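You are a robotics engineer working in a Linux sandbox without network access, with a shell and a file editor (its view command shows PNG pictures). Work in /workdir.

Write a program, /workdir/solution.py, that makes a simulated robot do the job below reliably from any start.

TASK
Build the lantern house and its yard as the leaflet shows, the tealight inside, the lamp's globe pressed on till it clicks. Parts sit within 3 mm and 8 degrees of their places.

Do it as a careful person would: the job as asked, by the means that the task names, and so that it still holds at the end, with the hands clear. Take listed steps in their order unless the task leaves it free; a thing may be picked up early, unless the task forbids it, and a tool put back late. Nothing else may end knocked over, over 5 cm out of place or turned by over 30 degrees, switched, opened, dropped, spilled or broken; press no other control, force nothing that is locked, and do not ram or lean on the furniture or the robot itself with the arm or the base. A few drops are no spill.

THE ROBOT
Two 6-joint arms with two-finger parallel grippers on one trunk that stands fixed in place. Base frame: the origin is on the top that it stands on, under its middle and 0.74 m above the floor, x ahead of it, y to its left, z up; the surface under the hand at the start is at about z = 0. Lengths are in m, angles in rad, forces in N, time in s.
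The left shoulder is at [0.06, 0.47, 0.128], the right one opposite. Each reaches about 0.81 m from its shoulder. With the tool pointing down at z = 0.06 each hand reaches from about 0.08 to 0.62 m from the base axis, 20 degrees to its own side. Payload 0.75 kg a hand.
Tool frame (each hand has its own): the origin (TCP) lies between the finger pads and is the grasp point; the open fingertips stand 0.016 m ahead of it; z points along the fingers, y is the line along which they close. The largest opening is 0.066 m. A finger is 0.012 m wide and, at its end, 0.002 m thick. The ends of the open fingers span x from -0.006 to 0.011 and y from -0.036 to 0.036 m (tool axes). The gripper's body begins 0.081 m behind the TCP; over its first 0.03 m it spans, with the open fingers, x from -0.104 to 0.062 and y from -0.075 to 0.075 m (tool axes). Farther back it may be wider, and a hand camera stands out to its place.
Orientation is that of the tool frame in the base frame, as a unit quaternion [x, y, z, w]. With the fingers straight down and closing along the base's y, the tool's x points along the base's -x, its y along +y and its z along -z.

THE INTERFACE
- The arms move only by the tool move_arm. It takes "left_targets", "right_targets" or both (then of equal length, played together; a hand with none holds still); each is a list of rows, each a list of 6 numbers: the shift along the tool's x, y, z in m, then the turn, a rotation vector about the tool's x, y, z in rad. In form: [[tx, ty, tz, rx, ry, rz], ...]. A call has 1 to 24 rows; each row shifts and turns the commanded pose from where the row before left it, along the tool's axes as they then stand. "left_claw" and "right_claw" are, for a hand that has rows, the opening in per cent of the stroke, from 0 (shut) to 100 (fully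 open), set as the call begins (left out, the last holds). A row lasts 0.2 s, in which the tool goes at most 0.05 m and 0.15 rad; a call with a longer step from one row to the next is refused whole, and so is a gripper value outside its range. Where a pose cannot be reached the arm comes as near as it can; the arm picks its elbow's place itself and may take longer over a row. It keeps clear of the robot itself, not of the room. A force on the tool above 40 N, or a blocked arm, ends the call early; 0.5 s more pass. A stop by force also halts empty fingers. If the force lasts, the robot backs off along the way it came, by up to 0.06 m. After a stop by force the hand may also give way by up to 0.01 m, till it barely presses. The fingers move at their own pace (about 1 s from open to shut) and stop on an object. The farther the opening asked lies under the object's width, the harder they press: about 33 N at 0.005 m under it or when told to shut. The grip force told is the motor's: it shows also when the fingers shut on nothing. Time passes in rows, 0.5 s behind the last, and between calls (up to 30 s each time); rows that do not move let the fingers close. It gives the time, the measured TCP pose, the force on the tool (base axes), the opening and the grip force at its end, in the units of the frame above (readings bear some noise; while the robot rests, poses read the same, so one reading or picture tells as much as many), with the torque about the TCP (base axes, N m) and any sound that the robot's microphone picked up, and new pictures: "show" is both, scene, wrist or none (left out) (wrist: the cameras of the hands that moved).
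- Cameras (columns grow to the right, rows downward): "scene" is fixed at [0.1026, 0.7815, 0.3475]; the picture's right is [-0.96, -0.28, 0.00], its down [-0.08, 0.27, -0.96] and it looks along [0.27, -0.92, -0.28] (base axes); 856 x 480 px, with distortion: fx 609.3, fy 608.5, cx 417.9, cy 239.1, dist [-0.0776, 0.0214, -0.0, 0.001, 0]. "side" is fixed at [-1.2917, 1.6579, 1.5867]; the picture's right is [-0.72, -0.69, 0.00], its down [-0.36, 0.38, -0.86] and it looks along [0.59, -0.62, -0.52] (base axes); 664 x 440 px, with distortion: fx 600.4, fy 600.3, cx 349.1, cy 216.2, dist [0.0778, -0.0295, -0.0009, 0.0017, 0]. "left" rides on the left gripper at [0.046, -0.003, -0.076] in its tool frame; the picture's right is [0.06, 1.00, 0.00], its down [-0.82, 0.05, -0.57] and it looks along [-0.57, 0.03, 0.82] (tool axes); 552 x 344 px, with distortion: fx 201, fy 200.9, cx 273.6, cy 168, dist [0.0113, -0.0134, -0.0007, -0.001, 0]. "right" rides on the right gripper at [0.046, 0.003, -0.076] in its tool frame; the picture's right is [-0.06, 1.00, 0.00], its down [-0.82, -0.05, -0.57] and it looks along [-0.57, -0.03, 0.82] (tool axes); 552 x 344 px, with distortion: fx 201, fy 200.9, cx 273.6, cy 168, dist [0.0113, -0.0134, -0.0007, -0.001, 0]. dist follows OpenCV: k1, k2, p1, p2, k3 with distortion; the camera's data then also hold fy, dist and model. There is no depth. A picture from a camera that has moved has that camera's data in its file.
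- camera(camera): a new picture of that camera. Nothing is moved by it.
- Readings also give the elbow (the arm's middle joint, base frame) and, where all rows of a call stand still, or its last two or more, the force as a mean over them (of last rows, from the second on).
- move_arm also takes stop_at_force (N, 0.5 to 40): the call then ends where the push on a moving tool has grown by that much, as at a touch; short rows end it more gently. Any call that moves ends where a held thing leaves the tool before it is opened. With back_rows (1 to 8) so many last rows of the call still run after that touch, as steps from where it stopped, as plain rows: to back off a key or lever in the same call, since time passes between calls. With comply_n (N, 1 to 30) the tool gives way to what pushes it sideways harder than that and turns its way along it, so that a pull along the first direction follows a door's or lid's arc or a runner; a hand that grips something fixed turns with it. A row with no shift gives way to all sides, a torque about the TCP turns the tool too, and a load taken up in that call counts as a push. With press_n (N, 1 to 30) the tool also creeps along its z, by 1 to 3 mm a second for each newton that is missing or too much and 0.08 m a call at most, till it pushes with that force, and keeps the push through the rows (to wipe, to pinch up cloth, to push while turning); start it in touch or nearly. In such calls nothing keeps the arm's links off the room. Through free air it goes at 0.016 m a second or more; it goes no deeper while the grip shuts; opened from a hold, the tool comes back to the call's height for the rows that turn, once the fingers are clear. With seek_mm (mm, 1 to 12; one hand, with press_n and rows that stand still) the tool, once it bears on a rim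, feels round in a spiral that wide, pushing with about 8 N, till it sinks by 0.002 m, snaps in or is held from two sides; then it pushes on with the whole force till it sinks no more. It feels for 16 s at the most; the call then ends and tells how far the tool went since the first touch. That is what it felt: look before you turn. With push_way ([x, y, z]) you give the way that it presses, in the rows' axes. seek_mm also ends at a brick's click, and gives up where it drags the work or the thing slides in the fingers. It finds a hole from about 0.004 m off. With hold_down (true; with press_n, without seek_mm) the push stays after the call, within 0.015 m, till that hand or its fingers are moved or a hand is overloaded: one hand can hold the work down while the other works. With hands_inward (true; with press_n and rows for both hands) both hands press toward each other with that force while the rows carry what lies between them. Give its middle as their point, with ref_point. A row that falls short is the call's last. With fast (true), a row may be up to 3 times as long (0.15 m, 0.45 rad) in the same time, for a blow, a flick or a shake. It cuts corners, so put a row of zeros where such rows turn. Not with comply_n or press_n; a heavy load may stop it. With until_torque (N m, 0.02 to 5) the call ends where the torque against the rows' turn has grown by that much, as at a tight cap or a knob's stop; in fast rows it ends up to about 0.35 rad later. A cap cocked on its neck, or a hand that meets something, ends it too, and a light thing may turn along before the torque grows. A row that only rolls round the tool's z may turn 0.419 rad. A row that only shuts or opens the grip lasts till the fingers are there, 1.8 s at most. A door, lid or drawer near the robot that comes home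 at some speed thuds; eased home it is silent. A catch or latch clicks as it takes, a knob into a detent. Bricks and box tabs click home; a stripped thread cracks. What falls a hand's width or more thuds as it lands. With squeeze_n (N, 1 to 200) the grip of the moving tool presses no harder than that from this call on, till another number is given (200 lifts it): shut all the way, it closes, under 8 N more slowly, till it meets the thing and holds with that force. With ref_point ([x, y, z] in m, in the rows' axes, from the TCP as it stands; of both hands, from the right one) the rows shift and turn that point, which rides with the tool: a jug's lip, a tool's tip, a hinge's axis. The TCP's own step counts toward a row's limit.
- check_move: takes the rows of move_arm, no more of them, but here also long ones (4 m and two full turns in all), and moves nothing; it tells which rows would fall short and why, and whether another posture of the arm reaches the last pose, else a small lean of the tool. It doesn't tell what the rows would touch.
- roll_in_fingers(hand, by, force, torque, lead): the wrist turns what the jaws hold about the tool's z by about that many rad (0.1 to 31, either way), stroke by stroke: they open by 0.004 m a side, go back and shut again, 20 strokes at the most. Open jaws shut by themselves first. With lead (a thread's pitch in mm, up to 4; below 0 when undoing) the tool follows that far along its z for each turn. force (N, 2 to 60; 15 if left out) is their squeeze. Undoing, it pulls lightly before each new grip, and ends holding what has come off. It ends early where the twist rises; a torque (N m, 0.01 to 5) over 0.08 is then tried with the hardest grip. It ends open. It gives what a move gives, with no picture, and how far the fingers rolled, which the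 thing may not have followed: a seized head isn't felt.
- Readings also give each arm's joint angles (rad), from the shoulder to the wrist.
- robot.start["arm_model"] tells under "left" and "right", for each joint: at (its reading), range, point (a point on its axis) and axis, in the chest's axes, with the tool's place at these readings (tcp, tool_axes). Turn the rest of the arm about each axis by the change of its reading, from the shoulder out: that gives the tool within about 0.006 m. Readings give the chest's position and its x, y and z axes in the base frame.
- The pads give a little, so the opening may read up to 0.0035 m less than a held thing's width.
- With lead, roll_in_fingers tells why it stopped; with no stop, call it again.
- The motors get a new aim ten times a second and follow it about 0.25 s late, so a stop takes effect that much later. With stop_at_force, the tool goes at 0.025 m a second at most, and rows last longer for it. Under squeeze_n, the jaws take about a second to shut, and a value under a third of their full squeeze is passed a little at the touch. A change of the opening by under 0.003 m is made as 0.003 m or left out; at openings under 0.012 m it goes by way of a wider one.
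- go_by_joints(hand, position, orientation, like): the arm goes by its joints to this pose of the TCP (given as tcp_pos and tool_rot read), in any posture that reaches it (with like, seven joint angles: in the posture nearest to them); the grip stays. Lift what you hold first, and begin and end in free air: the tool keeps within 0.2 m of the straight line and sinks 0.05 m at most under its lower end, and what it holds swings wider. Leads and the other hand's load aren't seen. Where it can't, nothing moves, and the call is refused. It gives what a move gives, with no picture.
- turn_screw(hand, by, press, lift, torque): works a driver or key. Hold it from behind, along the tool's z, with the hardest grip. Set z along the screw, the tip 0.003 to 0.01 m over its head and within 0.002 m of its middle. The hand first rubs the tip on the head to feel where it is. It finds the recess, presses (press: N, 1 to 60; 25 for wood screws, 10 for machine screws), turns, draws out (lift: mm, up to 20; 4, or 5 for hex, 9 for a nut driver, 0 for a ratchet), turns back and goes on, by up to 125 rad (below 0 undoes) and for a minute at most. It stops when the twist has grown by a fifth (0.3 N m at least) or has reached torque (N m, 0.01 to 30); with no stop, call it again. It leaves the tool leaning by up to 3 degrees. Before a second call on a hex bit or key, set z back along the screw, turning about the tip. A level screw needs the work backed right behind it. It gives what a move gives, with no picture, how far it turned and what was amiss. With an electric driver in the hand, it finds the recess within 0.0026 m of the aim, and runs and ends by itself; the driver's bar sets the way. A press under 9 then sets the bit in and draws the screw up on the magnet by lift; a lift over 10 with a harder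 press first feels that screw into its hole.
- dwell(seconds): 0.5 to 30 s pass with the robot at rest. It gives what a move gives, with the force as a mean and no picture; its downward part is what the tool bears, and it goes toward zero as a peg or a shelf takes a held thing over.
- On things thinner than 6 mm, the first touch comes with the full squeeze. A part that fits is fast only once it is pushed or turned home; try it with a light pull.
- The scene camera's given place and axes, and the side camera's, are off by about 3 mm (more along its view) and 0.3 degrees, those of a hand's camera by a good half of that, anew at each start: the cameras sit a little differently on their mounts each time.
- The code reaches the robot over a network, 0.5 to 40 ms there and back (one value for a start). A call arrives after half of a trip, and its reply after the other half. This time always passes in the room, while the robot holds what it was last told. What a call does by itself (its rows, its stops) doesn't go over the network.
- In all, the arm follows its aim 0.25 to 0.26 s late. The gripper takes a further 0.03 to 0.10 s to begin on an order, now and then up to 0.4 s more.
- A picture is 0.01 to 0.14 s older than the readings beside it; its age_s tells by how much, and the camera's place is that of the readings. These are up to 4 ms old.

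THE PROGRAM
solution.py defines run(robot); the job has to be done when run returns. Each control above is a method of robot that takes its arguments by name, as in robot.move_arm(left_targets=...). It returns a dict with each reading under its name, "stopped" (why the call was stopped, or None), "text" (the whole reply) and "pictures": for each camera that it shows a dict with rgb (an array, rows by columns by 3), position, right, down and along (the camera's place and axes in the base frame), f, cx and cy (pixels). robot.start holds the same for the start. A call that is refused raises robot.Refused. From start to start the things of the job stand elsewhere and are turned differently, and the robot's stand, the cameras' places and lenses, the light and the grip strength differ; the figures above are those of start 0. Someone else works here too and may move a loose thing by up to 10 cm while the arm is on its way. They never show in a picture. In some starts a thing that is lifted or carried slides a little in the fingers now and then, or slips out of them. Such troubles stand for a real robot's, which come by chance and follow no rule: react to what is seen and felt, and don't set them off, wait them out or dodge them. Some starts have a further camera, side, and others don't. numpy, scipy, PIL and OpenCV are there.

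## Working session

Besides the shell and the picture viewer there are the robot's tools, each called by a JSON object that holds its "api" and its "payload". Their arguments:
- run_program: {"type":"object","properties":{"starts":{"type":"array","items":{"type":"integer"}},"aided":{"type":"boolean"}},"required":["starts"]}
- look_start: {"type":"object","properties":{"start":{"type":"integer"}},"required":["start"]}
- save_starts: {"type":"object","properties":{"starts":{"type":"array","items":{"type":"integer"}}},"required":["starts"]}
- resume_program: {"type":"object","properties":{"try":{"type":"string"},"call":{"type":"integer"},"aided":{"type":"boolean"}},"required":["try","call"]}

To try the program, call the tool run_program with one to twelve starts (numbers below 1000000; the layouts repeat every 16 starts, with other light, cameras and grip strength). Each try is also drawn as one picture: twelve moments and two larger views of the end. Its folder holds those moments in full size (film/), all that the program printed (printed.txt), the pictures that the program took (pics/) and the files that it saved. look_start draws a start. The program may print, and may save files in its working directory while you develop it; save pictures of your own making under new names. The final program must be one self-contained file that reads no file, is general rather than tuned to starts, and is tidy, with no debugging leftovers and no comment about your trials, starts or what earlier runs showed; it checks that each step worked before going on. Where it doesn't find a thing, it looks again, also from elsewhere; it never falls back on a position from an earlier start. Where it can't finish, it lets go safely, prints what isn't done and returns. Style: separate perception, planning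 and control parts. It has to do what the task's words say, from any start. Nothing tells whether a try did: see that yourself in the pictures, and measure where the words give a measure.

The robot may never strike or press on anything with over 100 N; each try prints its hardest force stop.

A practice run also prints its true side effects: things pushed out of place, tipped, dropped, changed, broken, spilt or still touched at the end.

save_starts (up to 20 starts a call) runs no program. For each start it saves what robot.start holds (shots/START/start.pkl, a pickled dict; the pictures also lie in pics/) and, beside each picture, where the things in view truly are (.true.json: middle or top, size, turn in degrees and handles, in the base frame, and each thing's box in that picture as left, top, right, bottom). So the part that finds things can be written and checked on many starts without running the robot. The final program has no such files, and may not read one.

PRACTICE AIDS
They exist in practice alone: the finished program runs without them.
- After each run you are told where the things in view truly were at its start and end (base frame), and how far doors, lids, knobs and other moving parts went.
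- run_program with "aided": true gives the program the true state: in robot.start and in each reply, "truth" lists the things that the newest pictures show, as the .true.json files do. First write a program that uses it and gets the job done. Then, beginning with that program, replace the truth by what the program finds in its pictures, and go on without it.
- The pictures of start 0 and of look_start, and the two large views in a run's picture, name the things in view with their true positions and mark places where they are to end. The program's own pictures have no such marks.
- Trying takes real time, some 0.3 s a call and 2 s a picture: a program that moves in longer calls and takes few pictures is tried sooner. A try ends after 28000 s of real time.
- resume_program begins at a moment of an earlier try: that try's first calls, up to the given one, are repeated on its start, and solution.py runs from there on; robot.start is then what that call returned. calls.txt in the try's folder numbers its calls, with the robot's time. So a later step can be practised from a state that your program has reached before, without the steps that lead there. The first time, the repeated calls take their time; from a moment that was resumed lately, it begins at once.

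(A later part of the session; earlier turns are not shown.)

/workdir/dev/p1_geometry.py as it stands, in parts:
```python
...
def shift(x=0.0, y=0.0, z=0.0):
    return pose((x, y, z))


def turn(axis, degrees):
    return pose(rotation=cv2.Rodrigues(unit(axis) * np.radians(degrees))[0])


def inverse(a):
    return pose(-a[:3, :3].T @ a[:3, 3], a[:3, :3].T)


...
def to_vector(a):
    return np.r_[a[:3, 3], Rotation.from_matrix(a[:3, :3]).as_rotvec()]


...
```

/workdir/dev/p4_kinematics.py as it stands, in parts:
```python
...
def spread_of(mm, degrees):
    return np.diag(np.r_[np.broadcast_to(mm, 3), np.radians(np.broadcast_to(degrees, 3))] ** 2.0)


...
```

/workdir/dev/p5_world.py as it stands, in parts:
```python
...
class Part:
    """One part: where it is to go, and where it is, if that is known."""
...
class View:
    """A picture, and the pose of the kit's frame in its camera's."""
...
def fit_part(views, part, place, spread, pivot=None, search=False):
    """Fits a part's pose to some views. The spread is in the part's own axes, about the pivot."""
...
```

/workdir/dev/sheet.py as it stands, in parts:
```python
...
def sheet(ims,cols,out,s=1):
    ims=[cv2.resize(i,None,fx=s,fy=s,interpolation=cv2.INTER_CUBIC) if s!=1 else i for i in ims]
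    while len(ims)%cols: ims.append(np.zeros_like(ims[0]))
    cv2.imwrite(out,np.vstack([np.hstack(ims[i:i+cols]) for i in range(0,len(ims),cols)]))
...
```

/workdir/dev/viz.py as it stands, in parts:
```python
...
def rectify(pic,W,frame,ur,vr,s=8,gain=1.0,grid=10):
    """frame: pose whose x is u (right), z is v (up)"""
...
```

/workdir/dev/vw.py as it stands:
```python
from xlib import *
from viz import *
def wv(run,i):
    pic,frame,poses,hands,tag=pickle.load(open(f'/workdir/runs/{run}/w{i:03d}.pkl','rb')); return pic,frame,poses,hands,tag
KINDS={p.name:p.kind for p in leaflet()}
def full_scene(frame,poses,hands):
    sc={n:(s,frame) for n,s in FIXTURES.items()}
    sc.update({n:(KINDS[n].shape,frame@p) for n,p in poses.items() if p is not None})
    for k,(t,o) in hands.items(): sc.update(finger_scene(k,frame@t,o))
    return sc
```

View /workdir/v/a.png

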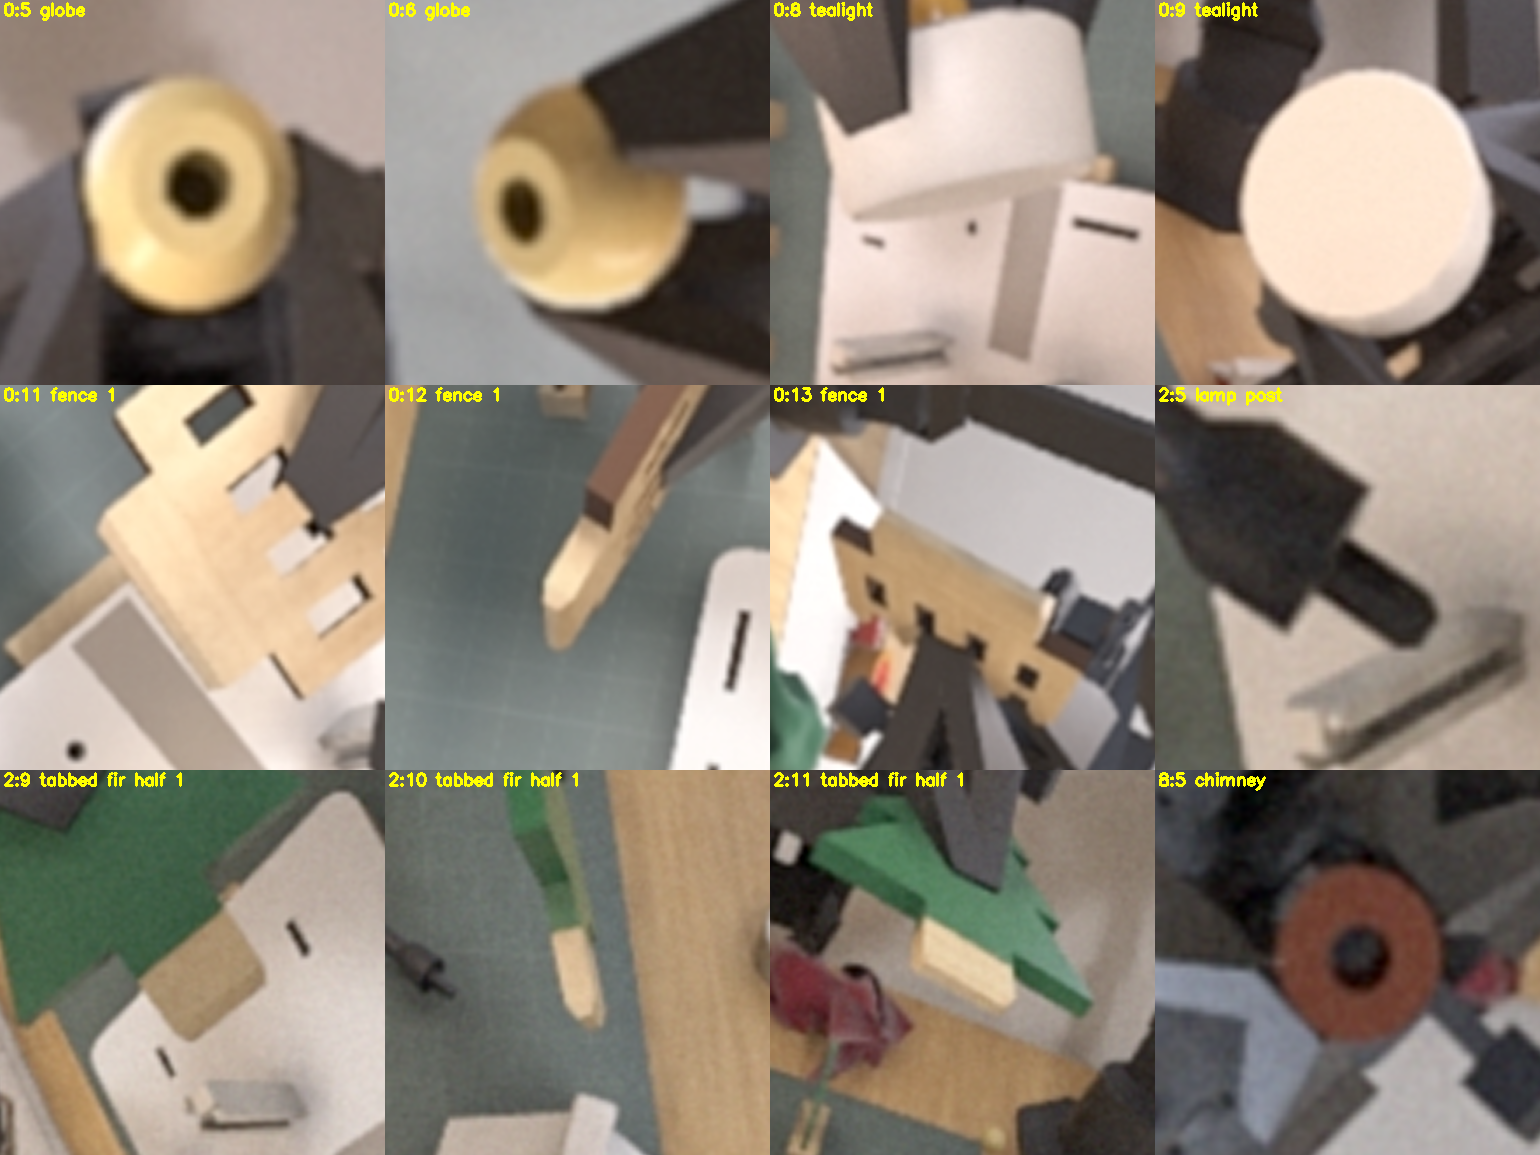

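View /workdir/v/b.png

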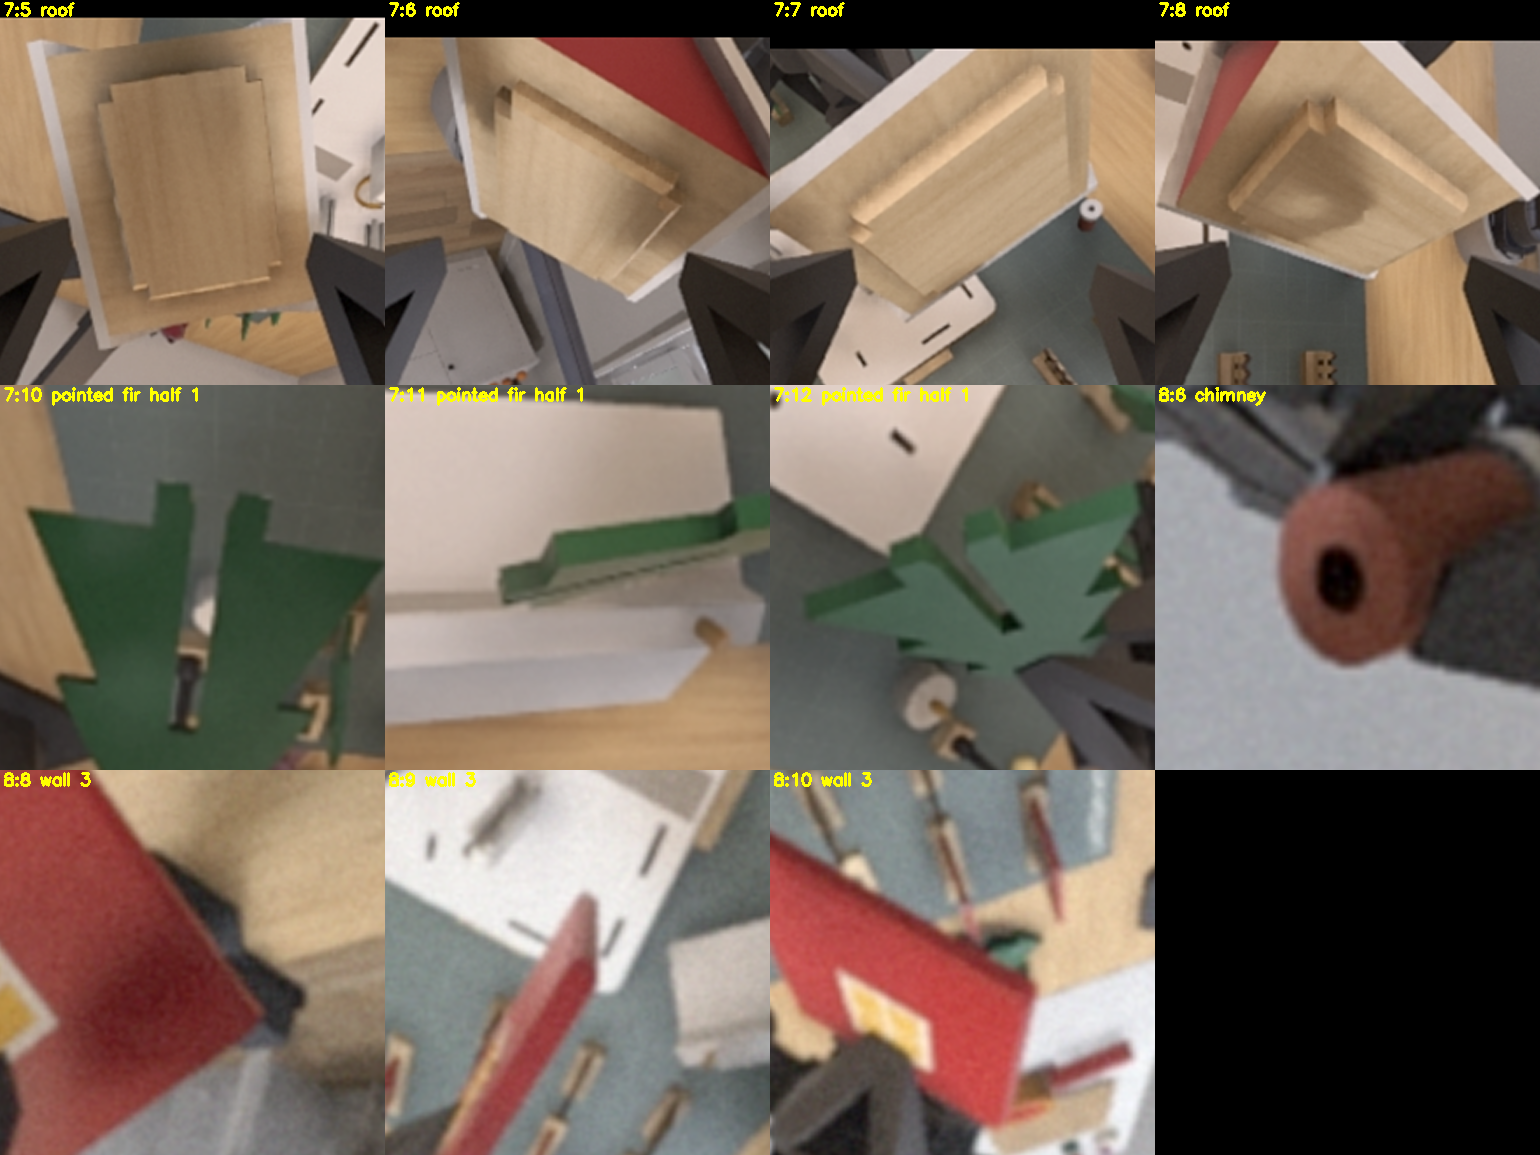

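```bash
cd /workdir/dev; cat > t4.py <<'EOF'
from vw import *
def view_of(run,i):
    pic,fr,poses,hands,tag=wv(run,i); n=tag[5:]
    sc={k:(s,inverse(fr)@p) for k,(s,p) in full_scene(fr,poses,hands).items()}
    v=View(pic,fr,sc); part=Part(n,KINDS[n],None)
    return v,part,poses[n]
def fitted(run,i,spread=spread_of(1.5,1.5)):
    v,part,pl=view_of(run,i); f=fit_part([v],part,pl,spread,search=True); print(run,i,part.name,round(f.match,2),f.count,vec(to_vector(f.motion))); return v,f.pose
if __name__=='__main__':
    ims=[]
    for run,i,half in (('010_start0',11,2),('010_start2',9,2),('010_start7',10,2)):
        v,pl=fitted(run,i); s=np.sign(inverse(v.frame@pl)[1,3])
        ims.append(rectify(v.picture,v.frame,pl@shift(y=half*s),(-30,30),(-6,42),10,1.2,5))
    v,pl=fitted('010_start2',5); e=inverse(v.frame@pl)[:3,3]
    ims.append(rectify(v.picture,v.frame,pl@turn(Z,np.degrees(np.arctan2(e[1],e[0]))+90),(-15,15),(-3,21),20,1.4,2))
    v,pl=fitted('010_start7',5)
    ims.append(rectify(v.picture,v.frame,pl@turn(X,-90),(-60,60),(-48,48),5,1.0,10))
    v,pl=fitted('010_start0',5,spread_of(1.5,3))
    ims.append(rectify(v.picture,v.frame,pl@shift(z=-8.7)@turn(X,-90),(-15,15),(-12,12),20,1.0,2))
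    sheet(ims,3,'../v/a.png')
EOF
python t4.py
```

```text
010_start0 11 fence 1 0.77 290 [-0.79, 0.68, 0.23, 0.49, -0.19, 0.03]
010_start2 9 tabbed fir half 1 0.64 95 [0.1, -0.08, -0.58, 0.41, 0.17, -0.11]
010_start7 10 pointed fir half 1 0.57 160 [1.59, -2.59, 6.14, 0.2, 0.21, 0.78]
010_start2 5 lamp post 0.87 69 [0.09, -0.07, -0.81, 0.3, 0.07, -0.04]
010_start7 5 roof 0.38 165 [-0.19, -0.19, -0.47, 0.63, 0.42, 0.1]
010_start0 5 globe 0.84 47 [-0.49, 0.55, -1.83, 0.39, -0.52, 0.04]
```

View /workdir/v/a.png

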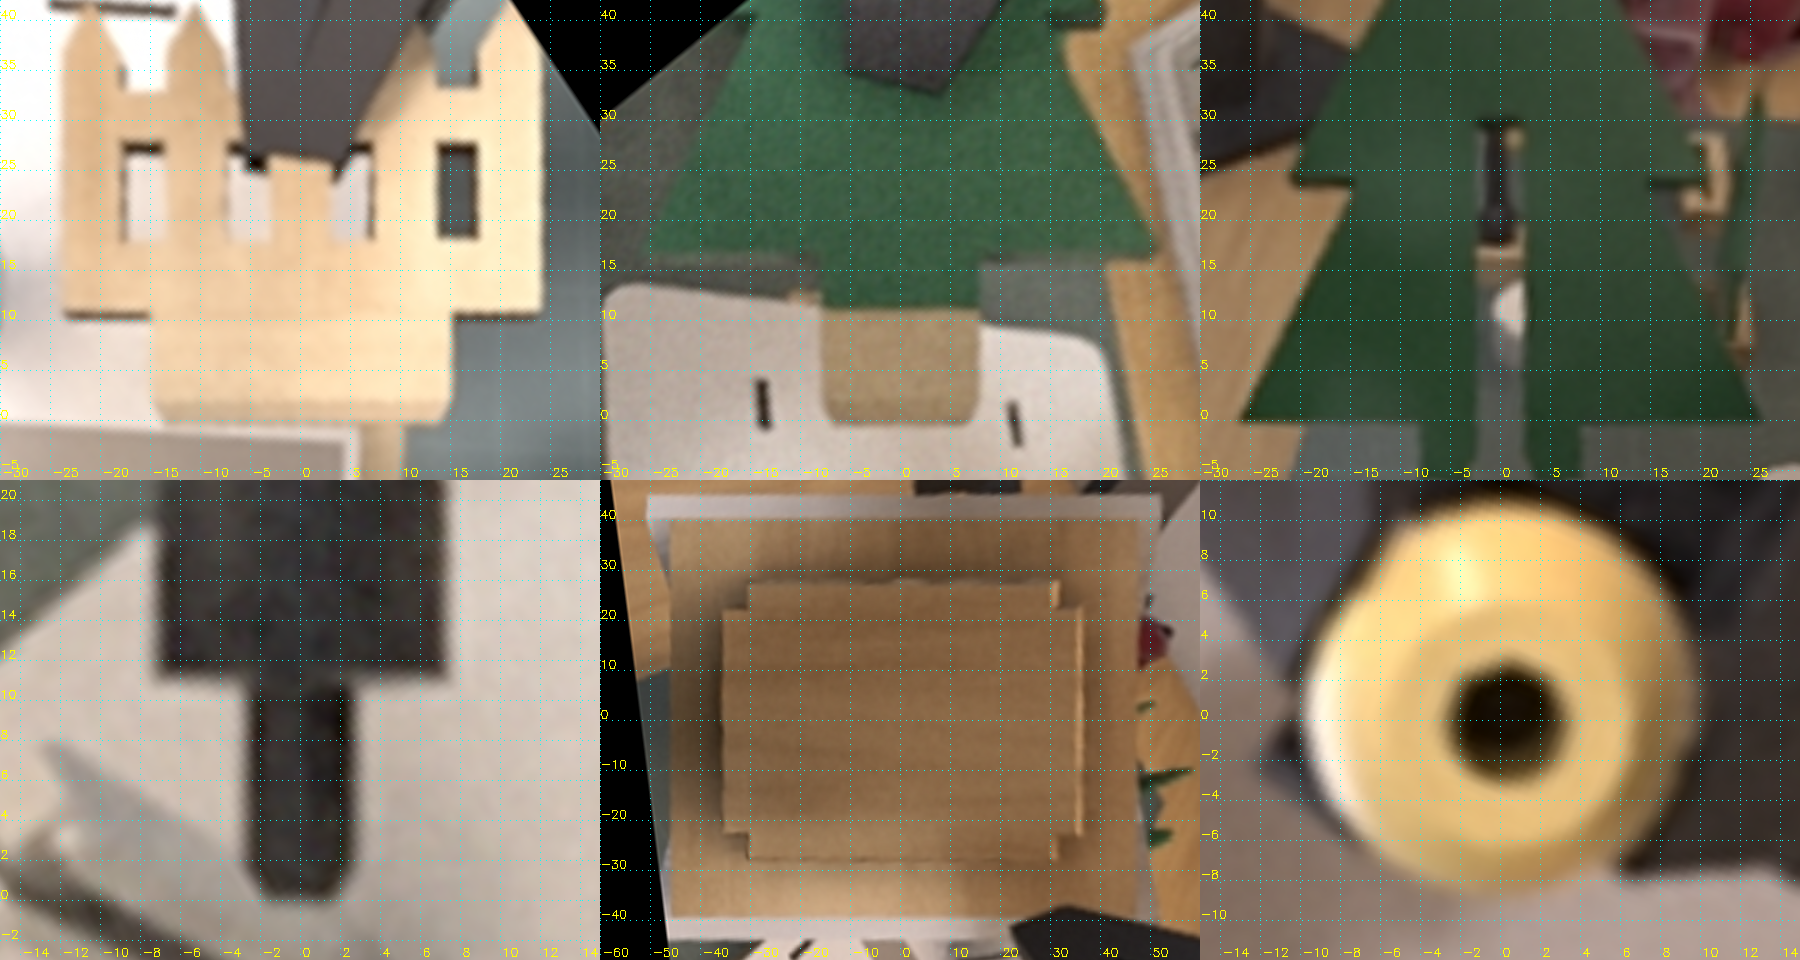

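```bash
cd /workdir; ls; wc -l dev/*.py; cat dev/p1_geometry.py dev/p2_models.py
```

```text
dev
pics
runs
shots
solution.py
start0
v
    47 dev/ba.py
    14 dev/cam.py
    36 dev/chain.py
    19 dev/devlog.py
    74 dev/gmodel.py
    20 dev/jl.py
    48 dev/kin.py
   253 dev/p1_geometry.py
   124 dev/p2_models.py
   240 dev/p3_vision.py
   156 dev/p4_kinematics.py
   216 dev/p5_world.py
   241 dev/p7_planning.py
   120 dev/p8_grips.py
    91 dev/p9_control.py
    17 dev/plot.py
    15 dev/sheet.py
    16 dev/t1.py
    10 dev/t2.py
    14 dev/t3.py
    20 dev/t4.py
    34 dev/viz.py
    10 dev/vw.py
    88 dev/xlib.py
  1923 total
import numpy as np
import cv2
from scipy.spatial.transform import Rotation

# =====================================================================================
# Geometry: poses are 4 x 4 matrices, lengths are millimetres
# =====================================================================================

X, Y, Z = np.eye(3)


def unit(v):
    v = np.asarray(v, float)
    return v / np.maximum(np.linalg.norm(v, axis=-1, keepdims=True), 1e-12)


def pose(position=(0, 0, 0), rotation=None):
    out = np.eye(4)
    out[:3, 3] = position
    if rotation is not None:
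        out[:3, :3] = rotation
    return out


def shift(x=0.0, y=0.0, z=0.0):
    return pose((x, y, z))


def turn(axis, degrees):
    return pose(rotation=cv2.Rodrigues(unit(axis) * np.radians(degrees))[0])


def inverse(a):
    return pose(-a[:3, :3].T @ a[:3, 3], a[:3, :3].T)


def apply(a, points):
    return np.asarray(points, float) @ a[:3, :3].T + a[:3, 3]


def from_vector(v):
    """Pose from a shift and a rotation vector."""
    return pose(v[:3], cv2.Rodrigues(np.array(v[3:], float))[0])


def to_vector(a):
    return np.r_[a[:3, 3], Rotation.from_matrix(a[:3, :3]).as_rotvec()]


def angle_between(a, b):
    return float(np.degrees(np.arctan2(np.linalg.norm(np.cross(a, b)), np.dot(a, b))))


def skew(v):
    return np.array([[0, -v[2], v[1]], [v[2], 0, -v[0]], [-v[1], v[0], 0.0]])


def adjoint(a):
    """Carries a small (shift, turn) given in the frame a into the frame that a is given in."""
    r = a[:3, :3]
    return np.block([[r, skew(a[:3, 3]) @ r], [np.zeros((3, 3)), r]])


# =====================================================================================
# Shapes: solids of flat faces, with points along their edges for finding them in pictures
# =====================================================================================

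COLOURS = {
    "unknown": (130, 115, 105), "table": (195, 145, 95), "mat": (88, 100, 98), "snow": (235, 218, 210),
    "post": (195, 182, 176), "wood": (185, 145, 105), "rim": (110, 88, 60), "hole": (45, 32, 22),
    "path": (170, 150, 140), "brass": (190, 135, 55), "red": (125, 32, 34), "fir": (30, 58, 36),
    "fence": (125, 98, 70), "burnt": (62, 42, 30), "iron": (36, 34, 36), "globe": (205, 175, 110),
    "brick": (115, 50, 38), "frame": (165, 150, 145), "door": (40, 65, 42), "hand": (34, 31, 30),
    "arm": (34, 31, 30), "groove": (75, 70, 68), "peg": (140, 95, 55), "flame": (190, 120, 40), "edge": (50, 36, 28), "shade": (135, 103, 74), "pane": (160, 118, 55),
}
MATERIAL = {name: i for i, name in enumerate(COLOURS)}
PALETTE = np.array(list(COLOURS.values()), float)


class Solid:
    """Convex four-sided faces, and edges given by their ends and the normals of the faces beside them."""

    def __init__(self, quads, normals, materials, edges):
        self.quads = np.array(quads, float)
        self.normals = np.array(normals, float)
        self.materials = np.array([MATERIAL[m] for m in materials])
        self.edges = np.array(edges, float).reshape(-1, 4, 3)

    def moved(self, by):
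        self.quads = apply(by, self.quads)
        self.normals = self.normals @ by[:3, :3].T
        self.edges = np.concatenate([apply(by, self.edges[:, :2]), self.edges[:, 2:] @ by[:3, :3].T], axis=1)
        return self


def trapezoids(loops):
    """Cuts the area inside closed outlines into trapezoids."""
    sides = [(a, b) if a[1] < b[1] else (b, a) for loop in loops for a, b in zip(loop, np.roll(loop, -1, 0))]
    levels = np.unique(np.round(np.concatenate(loops)[:, 1], 6))
    out = []
    for low, high in zip(levels, levels[1:]):
        cuts = sorted((np.interp([low, high], (a[1], b[1]), (a[0], b[0])) for a, b in sides
                       if a[1] < (low + high) / 2 < b[1]), key=sum)
        out += [[(p[0], low), (q[0], low), (q[1], high), (p[1], high)] for p, q in zip(cuts[::2], cuts[1::2])]
    return np.array(out)


def prism(outline, low, high, face, side=None, holes=()):
    """An outline in the xy plane drawn out along z."""
    loops = [np.array(loop, float) for loop in (outline, *holes)]
    quads, normals, materials, edges = [], [], [], []
    for z, normal in ((low, -Z), (high, Z)):
        for piece in trapezoids(loops):
            quads.append(np.c_[piece, [z] * 4])
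            normals.append(normal)
            materials.append(face)
    for k, loop in enumerate(loops):
        following = np.roll(loop, -1, 0)
        way = np.sign(np.sum(loop[:, 0] * following[:, 1] - loop[:, 1] * following[:, 0])) * (-1 if k else 1)
        outward = unit(np.cross(np.c_[following - loop, np.zeros(len(loop))], Z)) * way
        for a, b, n, before in zip(loop, following, outward, np.roll(outward, 1, 0)):
            corners = [(*a, low), (*b, low), (*b, high), (*a, high)]
            quads.append(corners)
            normals.append(n)
            materials.append(side or face)
            edges += [(corners[0], corners[1], n, -Z), (corners[3], corners[2], n, Z),
                      (corners[0], corners[3], n, before)]
    return Solid(quads, normals, materials, edges)


def patch(outline, z, material):
    """A flat mark that faces up."""
    loop = np.array(outline, float)
    pieces = trapezoids([loop])
    edges = [((*a, z), (*b, z), Z, Z) for a, b in zip(loop, np.roll(loop, -1, 0))]
    quads = [np.c_[piece, [z + 0.02] * 4] for piece in pieces]
    return Solid(quads, [Z] * len(quads), [material] * len(quads), edges)


def lathe(profile, materials, facets=24):
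    """A profile of (radius, z), listed upward along the outside, turned about z."""
    profile = np.array(profile, float)
    materials = [materials] * len(profile) if isinstance(materials, str) else materials
    around = np.arange(facets + 1) * 2 * np.pi / facets
    grow = 2 / (1 + np.cos(np.pi / facets))
    rings = np.array([np.c_[grow * r * np.cos(around), grow * r * np.sin(around), [z] * len(around)]
                      for r, z in profile])
    slope = unit(np.diff(profile, axis=0))
    middle = around[:-1] + np.pi / facets
    outward = np.array([np.c_[dz * np.cos(middle), dz * np.sin(middle), [-dr] * facets] for dr, dz in slope])
    quads, normals, names, edges = [], [], [], []
    for i in range(len(slope)):
        for j in range(facets):
            quads.append((rings[i, j], rings[i, j + 1], rings[i + 1, j + 1], rings[i + 1, j]))
            normals.append(outward[i, j])
            names.append(materials[i])
            if abs(slope[i, 1]) > 0.05:
                edges.append((rings[i, j], rings[i + 1, j], outward[i, j], outward[i, j - 1]))
            if profile[i, 0] > 0:
                edges.append((rings[i, j], rings[i, j + 1], outward[i, j], outward[max(i - 1, 0), j]))
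    return Solid(quads, normals, names, edges)


def loft(low, high, material):
    """A convex solid between two outlines in space with as many corners, four at the ends."""
    low, high = np.array(low, float), np.array(high, float)
    quads = np.array([low, high, *[(low[i - 1], low[i], high[i], high[i - 1]) for i in range(4)]])
    normals = unit(np.cross(quads[:, 2] - quads[:, 0], quads[:, 3] - quads[:, 1]))
    normals *= np.sign(np.einsum("ij,ij->i", normals, quads.mean(1) - quads.mean((0, 1))))[:, None]
    edges = []
    for i in range(4):
        side = normals[2 + i]
        edges += [(low[i - 1], low[i], side, normals[0]), (high[i - 1], high[i], side, normals[1]),
                  (low[i], high[i], side, normals[2 + (i + 1) % 4])]
    return Solid(quads, normals, [material] * 6, edges)


def rectangle(x, y, length, width):
    return [(x + a * length / 2, y + b * width / 2) for a, b in ((-1, -1), (1, -1), (1, 1), (-1, 1))]


def arc(x, y, radius, start=0.0, end=360.0, steps=16):
    a = np.radians(np.linspace(start, end, steps + 1))[:steps + (abs(end - start) < 360)]
    return list(zip(x + radius * np.cos(a), y + radius * np.sin(a)))


def block(x, y, length, width, low, high, face, side=None):
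    return prism(rectangle(x, y, length, width), low, high, face, side)


def mirrored(half):
    return [*half, *[(-x, z) for x, z in reversed(half) if x > 0]]


UPRIGHT = turn(X, 90)


def board(outline, thickness, face, side=None, holes=()):
    """An upright flat part: its outline lies in the xz plane."""
    return prism(outline, -thickness / 2, thickness / 2, face, side, holes).moved(UPRIGHT)


class Shape:
    """Solids that move as one."""

    def __init__(self, solids, spacing=1.5):
        self.solids = solids
        self.boxes = np.array([(s.quads.min((0, 1)) - 0.1, s.quads.max((0, 1)) + 0.1) for s in solids])
        self.edges = np.concatenate([s.edges for s in solids])
        lengths = np.linalg.norm(self.edges[:, 1] - self.edges[:, 0], axis=1)
        counts = np.where(lengths > 1e-6, np.maximum(1, np.round(lengths / spacing)), 0).astype(int)
        self.edge_of = np.repeat(np.arange(len(counts)), counts)
        self.share = np.concatenate([(np.arange(n) + 0.5) / n for n in counts if n])
        start, end, self.normal_a, self.normal_b = self.edges[self.edge_of].transpose(1, 0, 2)
        self.points = start + self.share[:, None] * (end - start)
        self.tangents = unit(end - start)
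        self.steps = (lengths / np.maximum(counts, 1))[self.edge_of]
        self.rank = np.arange(len(self.points)) * 0.618034 % 1

    def cast(self, origin, rays):
        """How far each ray runs till it meets the shape, and the material and normal there."""
        depth = np.full(len(rays), np.inf)
        material = np.zeros(len(rays), int)
        normal = np.zeros((len(rays), 3))
        with np.errstate(divide="ignore", invalid="ignore"):
            slowness = 1 / rays
            whole = np.array([self.boxes[:, 0].min(0), self.boxes[:, 1].max(0)])
            near = np.flatnonzero(self._crosses(whole - origin, slowness))
            for solid, box in zip(self.solids, self.boxes) if len(near) else ():
                chosen = near[self._crosses(box - origin, slowness[near])]
                if not len(chosen):
                    continue
                corners = solid.quads - origin
                height = np.einsum("ij,ij->i", corners[:, 0], solid.normals)
                facing = np.flatnonzero(height < 0)
                if not len(facing):
                    continue
                walls = np.cross(corners[facing], corners[facing][:, (1, 2, 3, 0)]).transpose(1, 2, 0)
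                sides = rays[chosen] @ walls
                inside = (sides.min(0) >= -1e-7) | (sides.max(0) <= 1e-7)
                reach = height[facing] / (rays[chosen] @ solid.normals[facing].T)
                reach = np.where(inside & (reach > 0), reach, np.inf)
                first = reach.argmin(1)
                reach = reach[np.arange(len(chosen)), first]
                nearer = reach < depth[chosen]
                hit, face = chosen[nearer], facing[first[nearer]]
                depth[hit], material[hit], normal[hit] = reach[nearer], solid.materials[face], solid.normals[face]
        return depth, material, normal

    @staticmethod
    def _crosses(box, slowness):
        a, b = box[0] * slowness, box[1] * slowness
        return np.maximum(a, b).min(1) > np.maximum(np.minimum(a, b).max(1), 0)
from p1_geometry import *
#--
# =====================================================================================
# The kit. Its frame lies on the table under the base plate's middle, x away from the path.
# =====================================================================================

MAT_TOP, HOLDER_TOP, PLATE_TOP = 9.0, 21.0, 25.0
MAT_EXTENT = ((-223.0, 107.0), (-400.0, 400.0))
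SLOT_DEPTH, WALL_HEIGHT, HOUSE_X = 11.0, 64.0, 32.0
FIR_SLOTS = ((45, 95), (45, -95), (-40, -95))
FENCE_SLOTS = ((-24, 116, 0), (-70, 34, 90), (-70, 92, 90))
LAMP_HOLE = (-58, -32)
ALONG_Y = turn(Z, 90)


def wall_solids(width, windows):
    solids = [board(rectangle(0, WALL_HEIGHT / 2, width, WALL_HEIGHT), 5, "red")]
    for face in (UPRIGHT, turn(Z, 180) @ UPRIGHT):
        solids += [patch(rectangle(x, 37.8, 20.3, 24.7), 2.5, "frame").moved(face) for x in windows]
        for radius, lift, colour in () if windows else ((13.1, 2.5, "frame"), (10.6, 2.53, "door")):
            solids.append(patch([(-radius, 1), (radius, 1), *arc(0, 32.7, radius, 0, 180, 8)], lift, colour).moved(face))
    return solids


def fence_solids():
    top = [(k * 10.5 + dx, z) for k in (2, 1, 0, -1, -2) for dx, z in ((3, 33), (3, 36.7), (0, 42), (-3, 36.7), (-3, 33))]
    gaps = [rectangle(k * 10.5, 23, 4.5, 10) for k in (-1.5, -0.5, 0.5, 1.5)]
    foot = [(-24, 11), (-15, 11), (-15, 0), (15, 0), (15, 11), (24, 11)]
    return [board(foot + top[1:-1], 4, "fence", "burnt", gaps)]


def tabbed_fir_solids():
    half = [(8, 0), (8, 17), (26, 17), (14, 41), (21, 41), (9, 63), (15, 63), (4.2, 85), (2.3, 82.6), (2.3, 47)]
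    return [board(mirrored(half), 4, "fir")]


def pointed_fir_solids():
    half = [(2.3, 36), (2.3, 0), (26, 0), (14, 30), (21, 30), (9, 52), (15, 52), (1.5, 80)]
    return [board(mirrored(half), 4, "fir")]


def lamp_solids():
    return [lathe([(0, 0), (3, 0), (3, 11), (7.5, 11), (7.5, 19.5), (4.1, 28), (4.1, 72.5), (7.5, 72.5),
                   (7.5, 74.7), (2.7, 74.7), (2.7, 81), (1.2, 83), (0, 83)], "iron", 16)]


def globe_solids():
    slope = np.radians(np.linspace(-60, 90, 11))
    profile = [(0, -3), (2.8, -3), (2.8, -8.7), *zip(10.1 * np.cos(slope), 10.1 * np.sin(slope))]
    return [lathe(profile, ["hole", "hole"] + ["globe"] * 12)]


def tealight_solids():
    profile = [(0, 0), (18.5, 0), (18.5, 17.3), (2.2, 17.3), (4.2, 22), (3.2, 28.5), (0.3, 35)]
    return [lathe(profile, ["snow"] * 3 + ["flame"] * 3, 32)]


def chimney_solids():
    profile = [(0, 6), (3.3, 6), (3.3, 0), (8, 0), (8, 21.6), (9.3, 21.6), (9.3, 26.5), (3.2, 26.5), (3.2, 21), (0, 21)]
    return [lathe(profile, ["hole", "hole", "brick", "brick", "snow", "snow", "snow", "hole", "hole"])]


def roof_solids():
    section = mirrored([(0, 38), (44.5, 4.5), (47.1, 7.8), (6.5, 39.4), (6.5, 53.2)])
    return [board(section, 108, "snow").moved(ALONG_Y),
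            board([(-41, 7), (41, 7), (0, 38)], 98.6, "red").moved(ALONG_Y),
            lathe([(2.9, 53.2), (2.9, 64), (1, 66), (0, 66)], "peg", 12).moved(shift(34))]


def plate_solids():
    corners = [(74.5, 119.5), (-74.5, 119.5), (-74.5, -119.5), (74.5, -119.5)]
    outline = [p for k, (x, y) in enumerate(corners) for p in arc(x, y, 10.5, 90 * k, 90 * k + 90, 4)]
    solids = [prism(outline, MAT_TOP - PLATE_TOP, 0, "snow", "rim"), patch(arc(*LAMP_HOLE, 3.25), 0, "hole"),
              patch(rectangle(-45, 0, 74.2, 24.2), 0, "path"),
              lathe([(22.1, 0), (22.1, 4.8), (19, 4.8), (19, 0)], "brass").moved(shift(HOUSE_X))]
    solids += [patch(rectangle(x, y, 4.6, 16.6), 0, "hole") for x, y in FIR_SLOTS]
    solids += [patch(rectangle(0, 0, 30.6, 4.6), 0, "hole").moved(shift(x, y) @ turn(Z, a)) for x, y, a in FENCE_SLOTS]
    for a, b in ((1, 1), (1, -1), (-1, 1), (-1, -1)):
        post = shift(HOUSE_X + 32 * a, 40 * b)
        solids.append(block(0, 0, 15, 15, 0, WALL_HEIGHT, "snow", "post").moved(post))
        solids += [patch(rectangle(0, 31, 5.7, 62), 7.5, "groove").moved(post @ turn(Z, facing) @ UPRIGHT)
                   for facing in (90 - 90 * b, -90 * a)]
    return [solid.moved(shift(z=PLATE_TOP)) for solid in solids]


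def holder_solids():
    sizes = [(-158 + 68 * i, 320, 18, length) for i, length in enumerate((92, 92, 75, 75))] + [(-168, -260, 24, 24)]
    for i in range(3):
        sizes += [(-158 + 68 * i, 210, 18, 50), (-88 + 68 * i, -215, 18, 40), (-88 + 68 * i, -320, 18, 66)]
    cleats = [(a * 90.5, 0, 9.1, 49) for a in (-1, 1)] + [(0, a * 135.5, 49, 9.1) for a in (-1, 1)]
    return ([block(*size, MAT_TOP, HOLDER_TOP, "wood", "shade") for size in sizes]
            + [block(*size, MAT_TOP, 15.5, "wood", "shade") for size in cleats])


FIXTURES = {
    "table": Shape([patch(rectangle(-170, 0, 700, 1200), 0, "table")], 1e3),
    "mat": Shape([block(-58, 0, 329.5, 799.3, 0, MAT_TOP, "mat", "edge")], 3),
    "holders": Shape(holder_solids()),
    "plate": Shape(plate_solids()),
}

# =====================================================================================
# The gripper, in its tool frame
# =====================================================================================


def finger_section(z, side=1):
    """The corners of a shut finger's cross-section at this z."""
    share = (FINGERTIP - z) / 62.4
    low, high, inner, outer = -1.5 - 22.3 * share, 8.6 + 12.9 * share, 6.17 * share, 1.84 + 25.2 * share
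    return [(low, side * inner, z), (high, side * inner, z), (high, side * outer, z), (low, side * outer, z)]


FINGERTIP, FULL_OPENING = 16.0, 66.0
FINGERS = {side: Shape([loft(finger_section(-43, side), finger_section(FINGERTIP, side), "hand")], 1.0)
           for side in (1, -1)}
KNUCKLES = {side: Shape([block(0, side * 16.5, 52, 23, -61, -43, "arm"),
                         block(0, side * 16.5, 40, 24, -73, -61, "arm")], 1e3) for side in (1, -1)}
HAND_BLOCKS = ((0, 0, 56, 148, -97, -73), (-81, 0, 56, 48, -136, -83), (-38, 0, 30, 30, -132, -97),
               (46, 0, 32, 30, -106, -77), (0, 0, 50, 62, -225, -97))
HAND_BODY = Shape([block(*size, "arm") for size in HAND_BLOCKS], 1e3)
LINK = Shape([block(0, 0, 75, 90, -35, 335, "arm")], 1e3)
ARM_BASE = Shape([lathe([(0, -128), (105, -128), (105, -110), (78, -60), (65, 30), (0, 30)], "arm", 8)], 1e3)
TRUNK = Shape([lathe([(0, 0), (48, 0), (48, 70), (25, 110), (25, 400), (0, 400)], "arm", 8)], 1e3)
```

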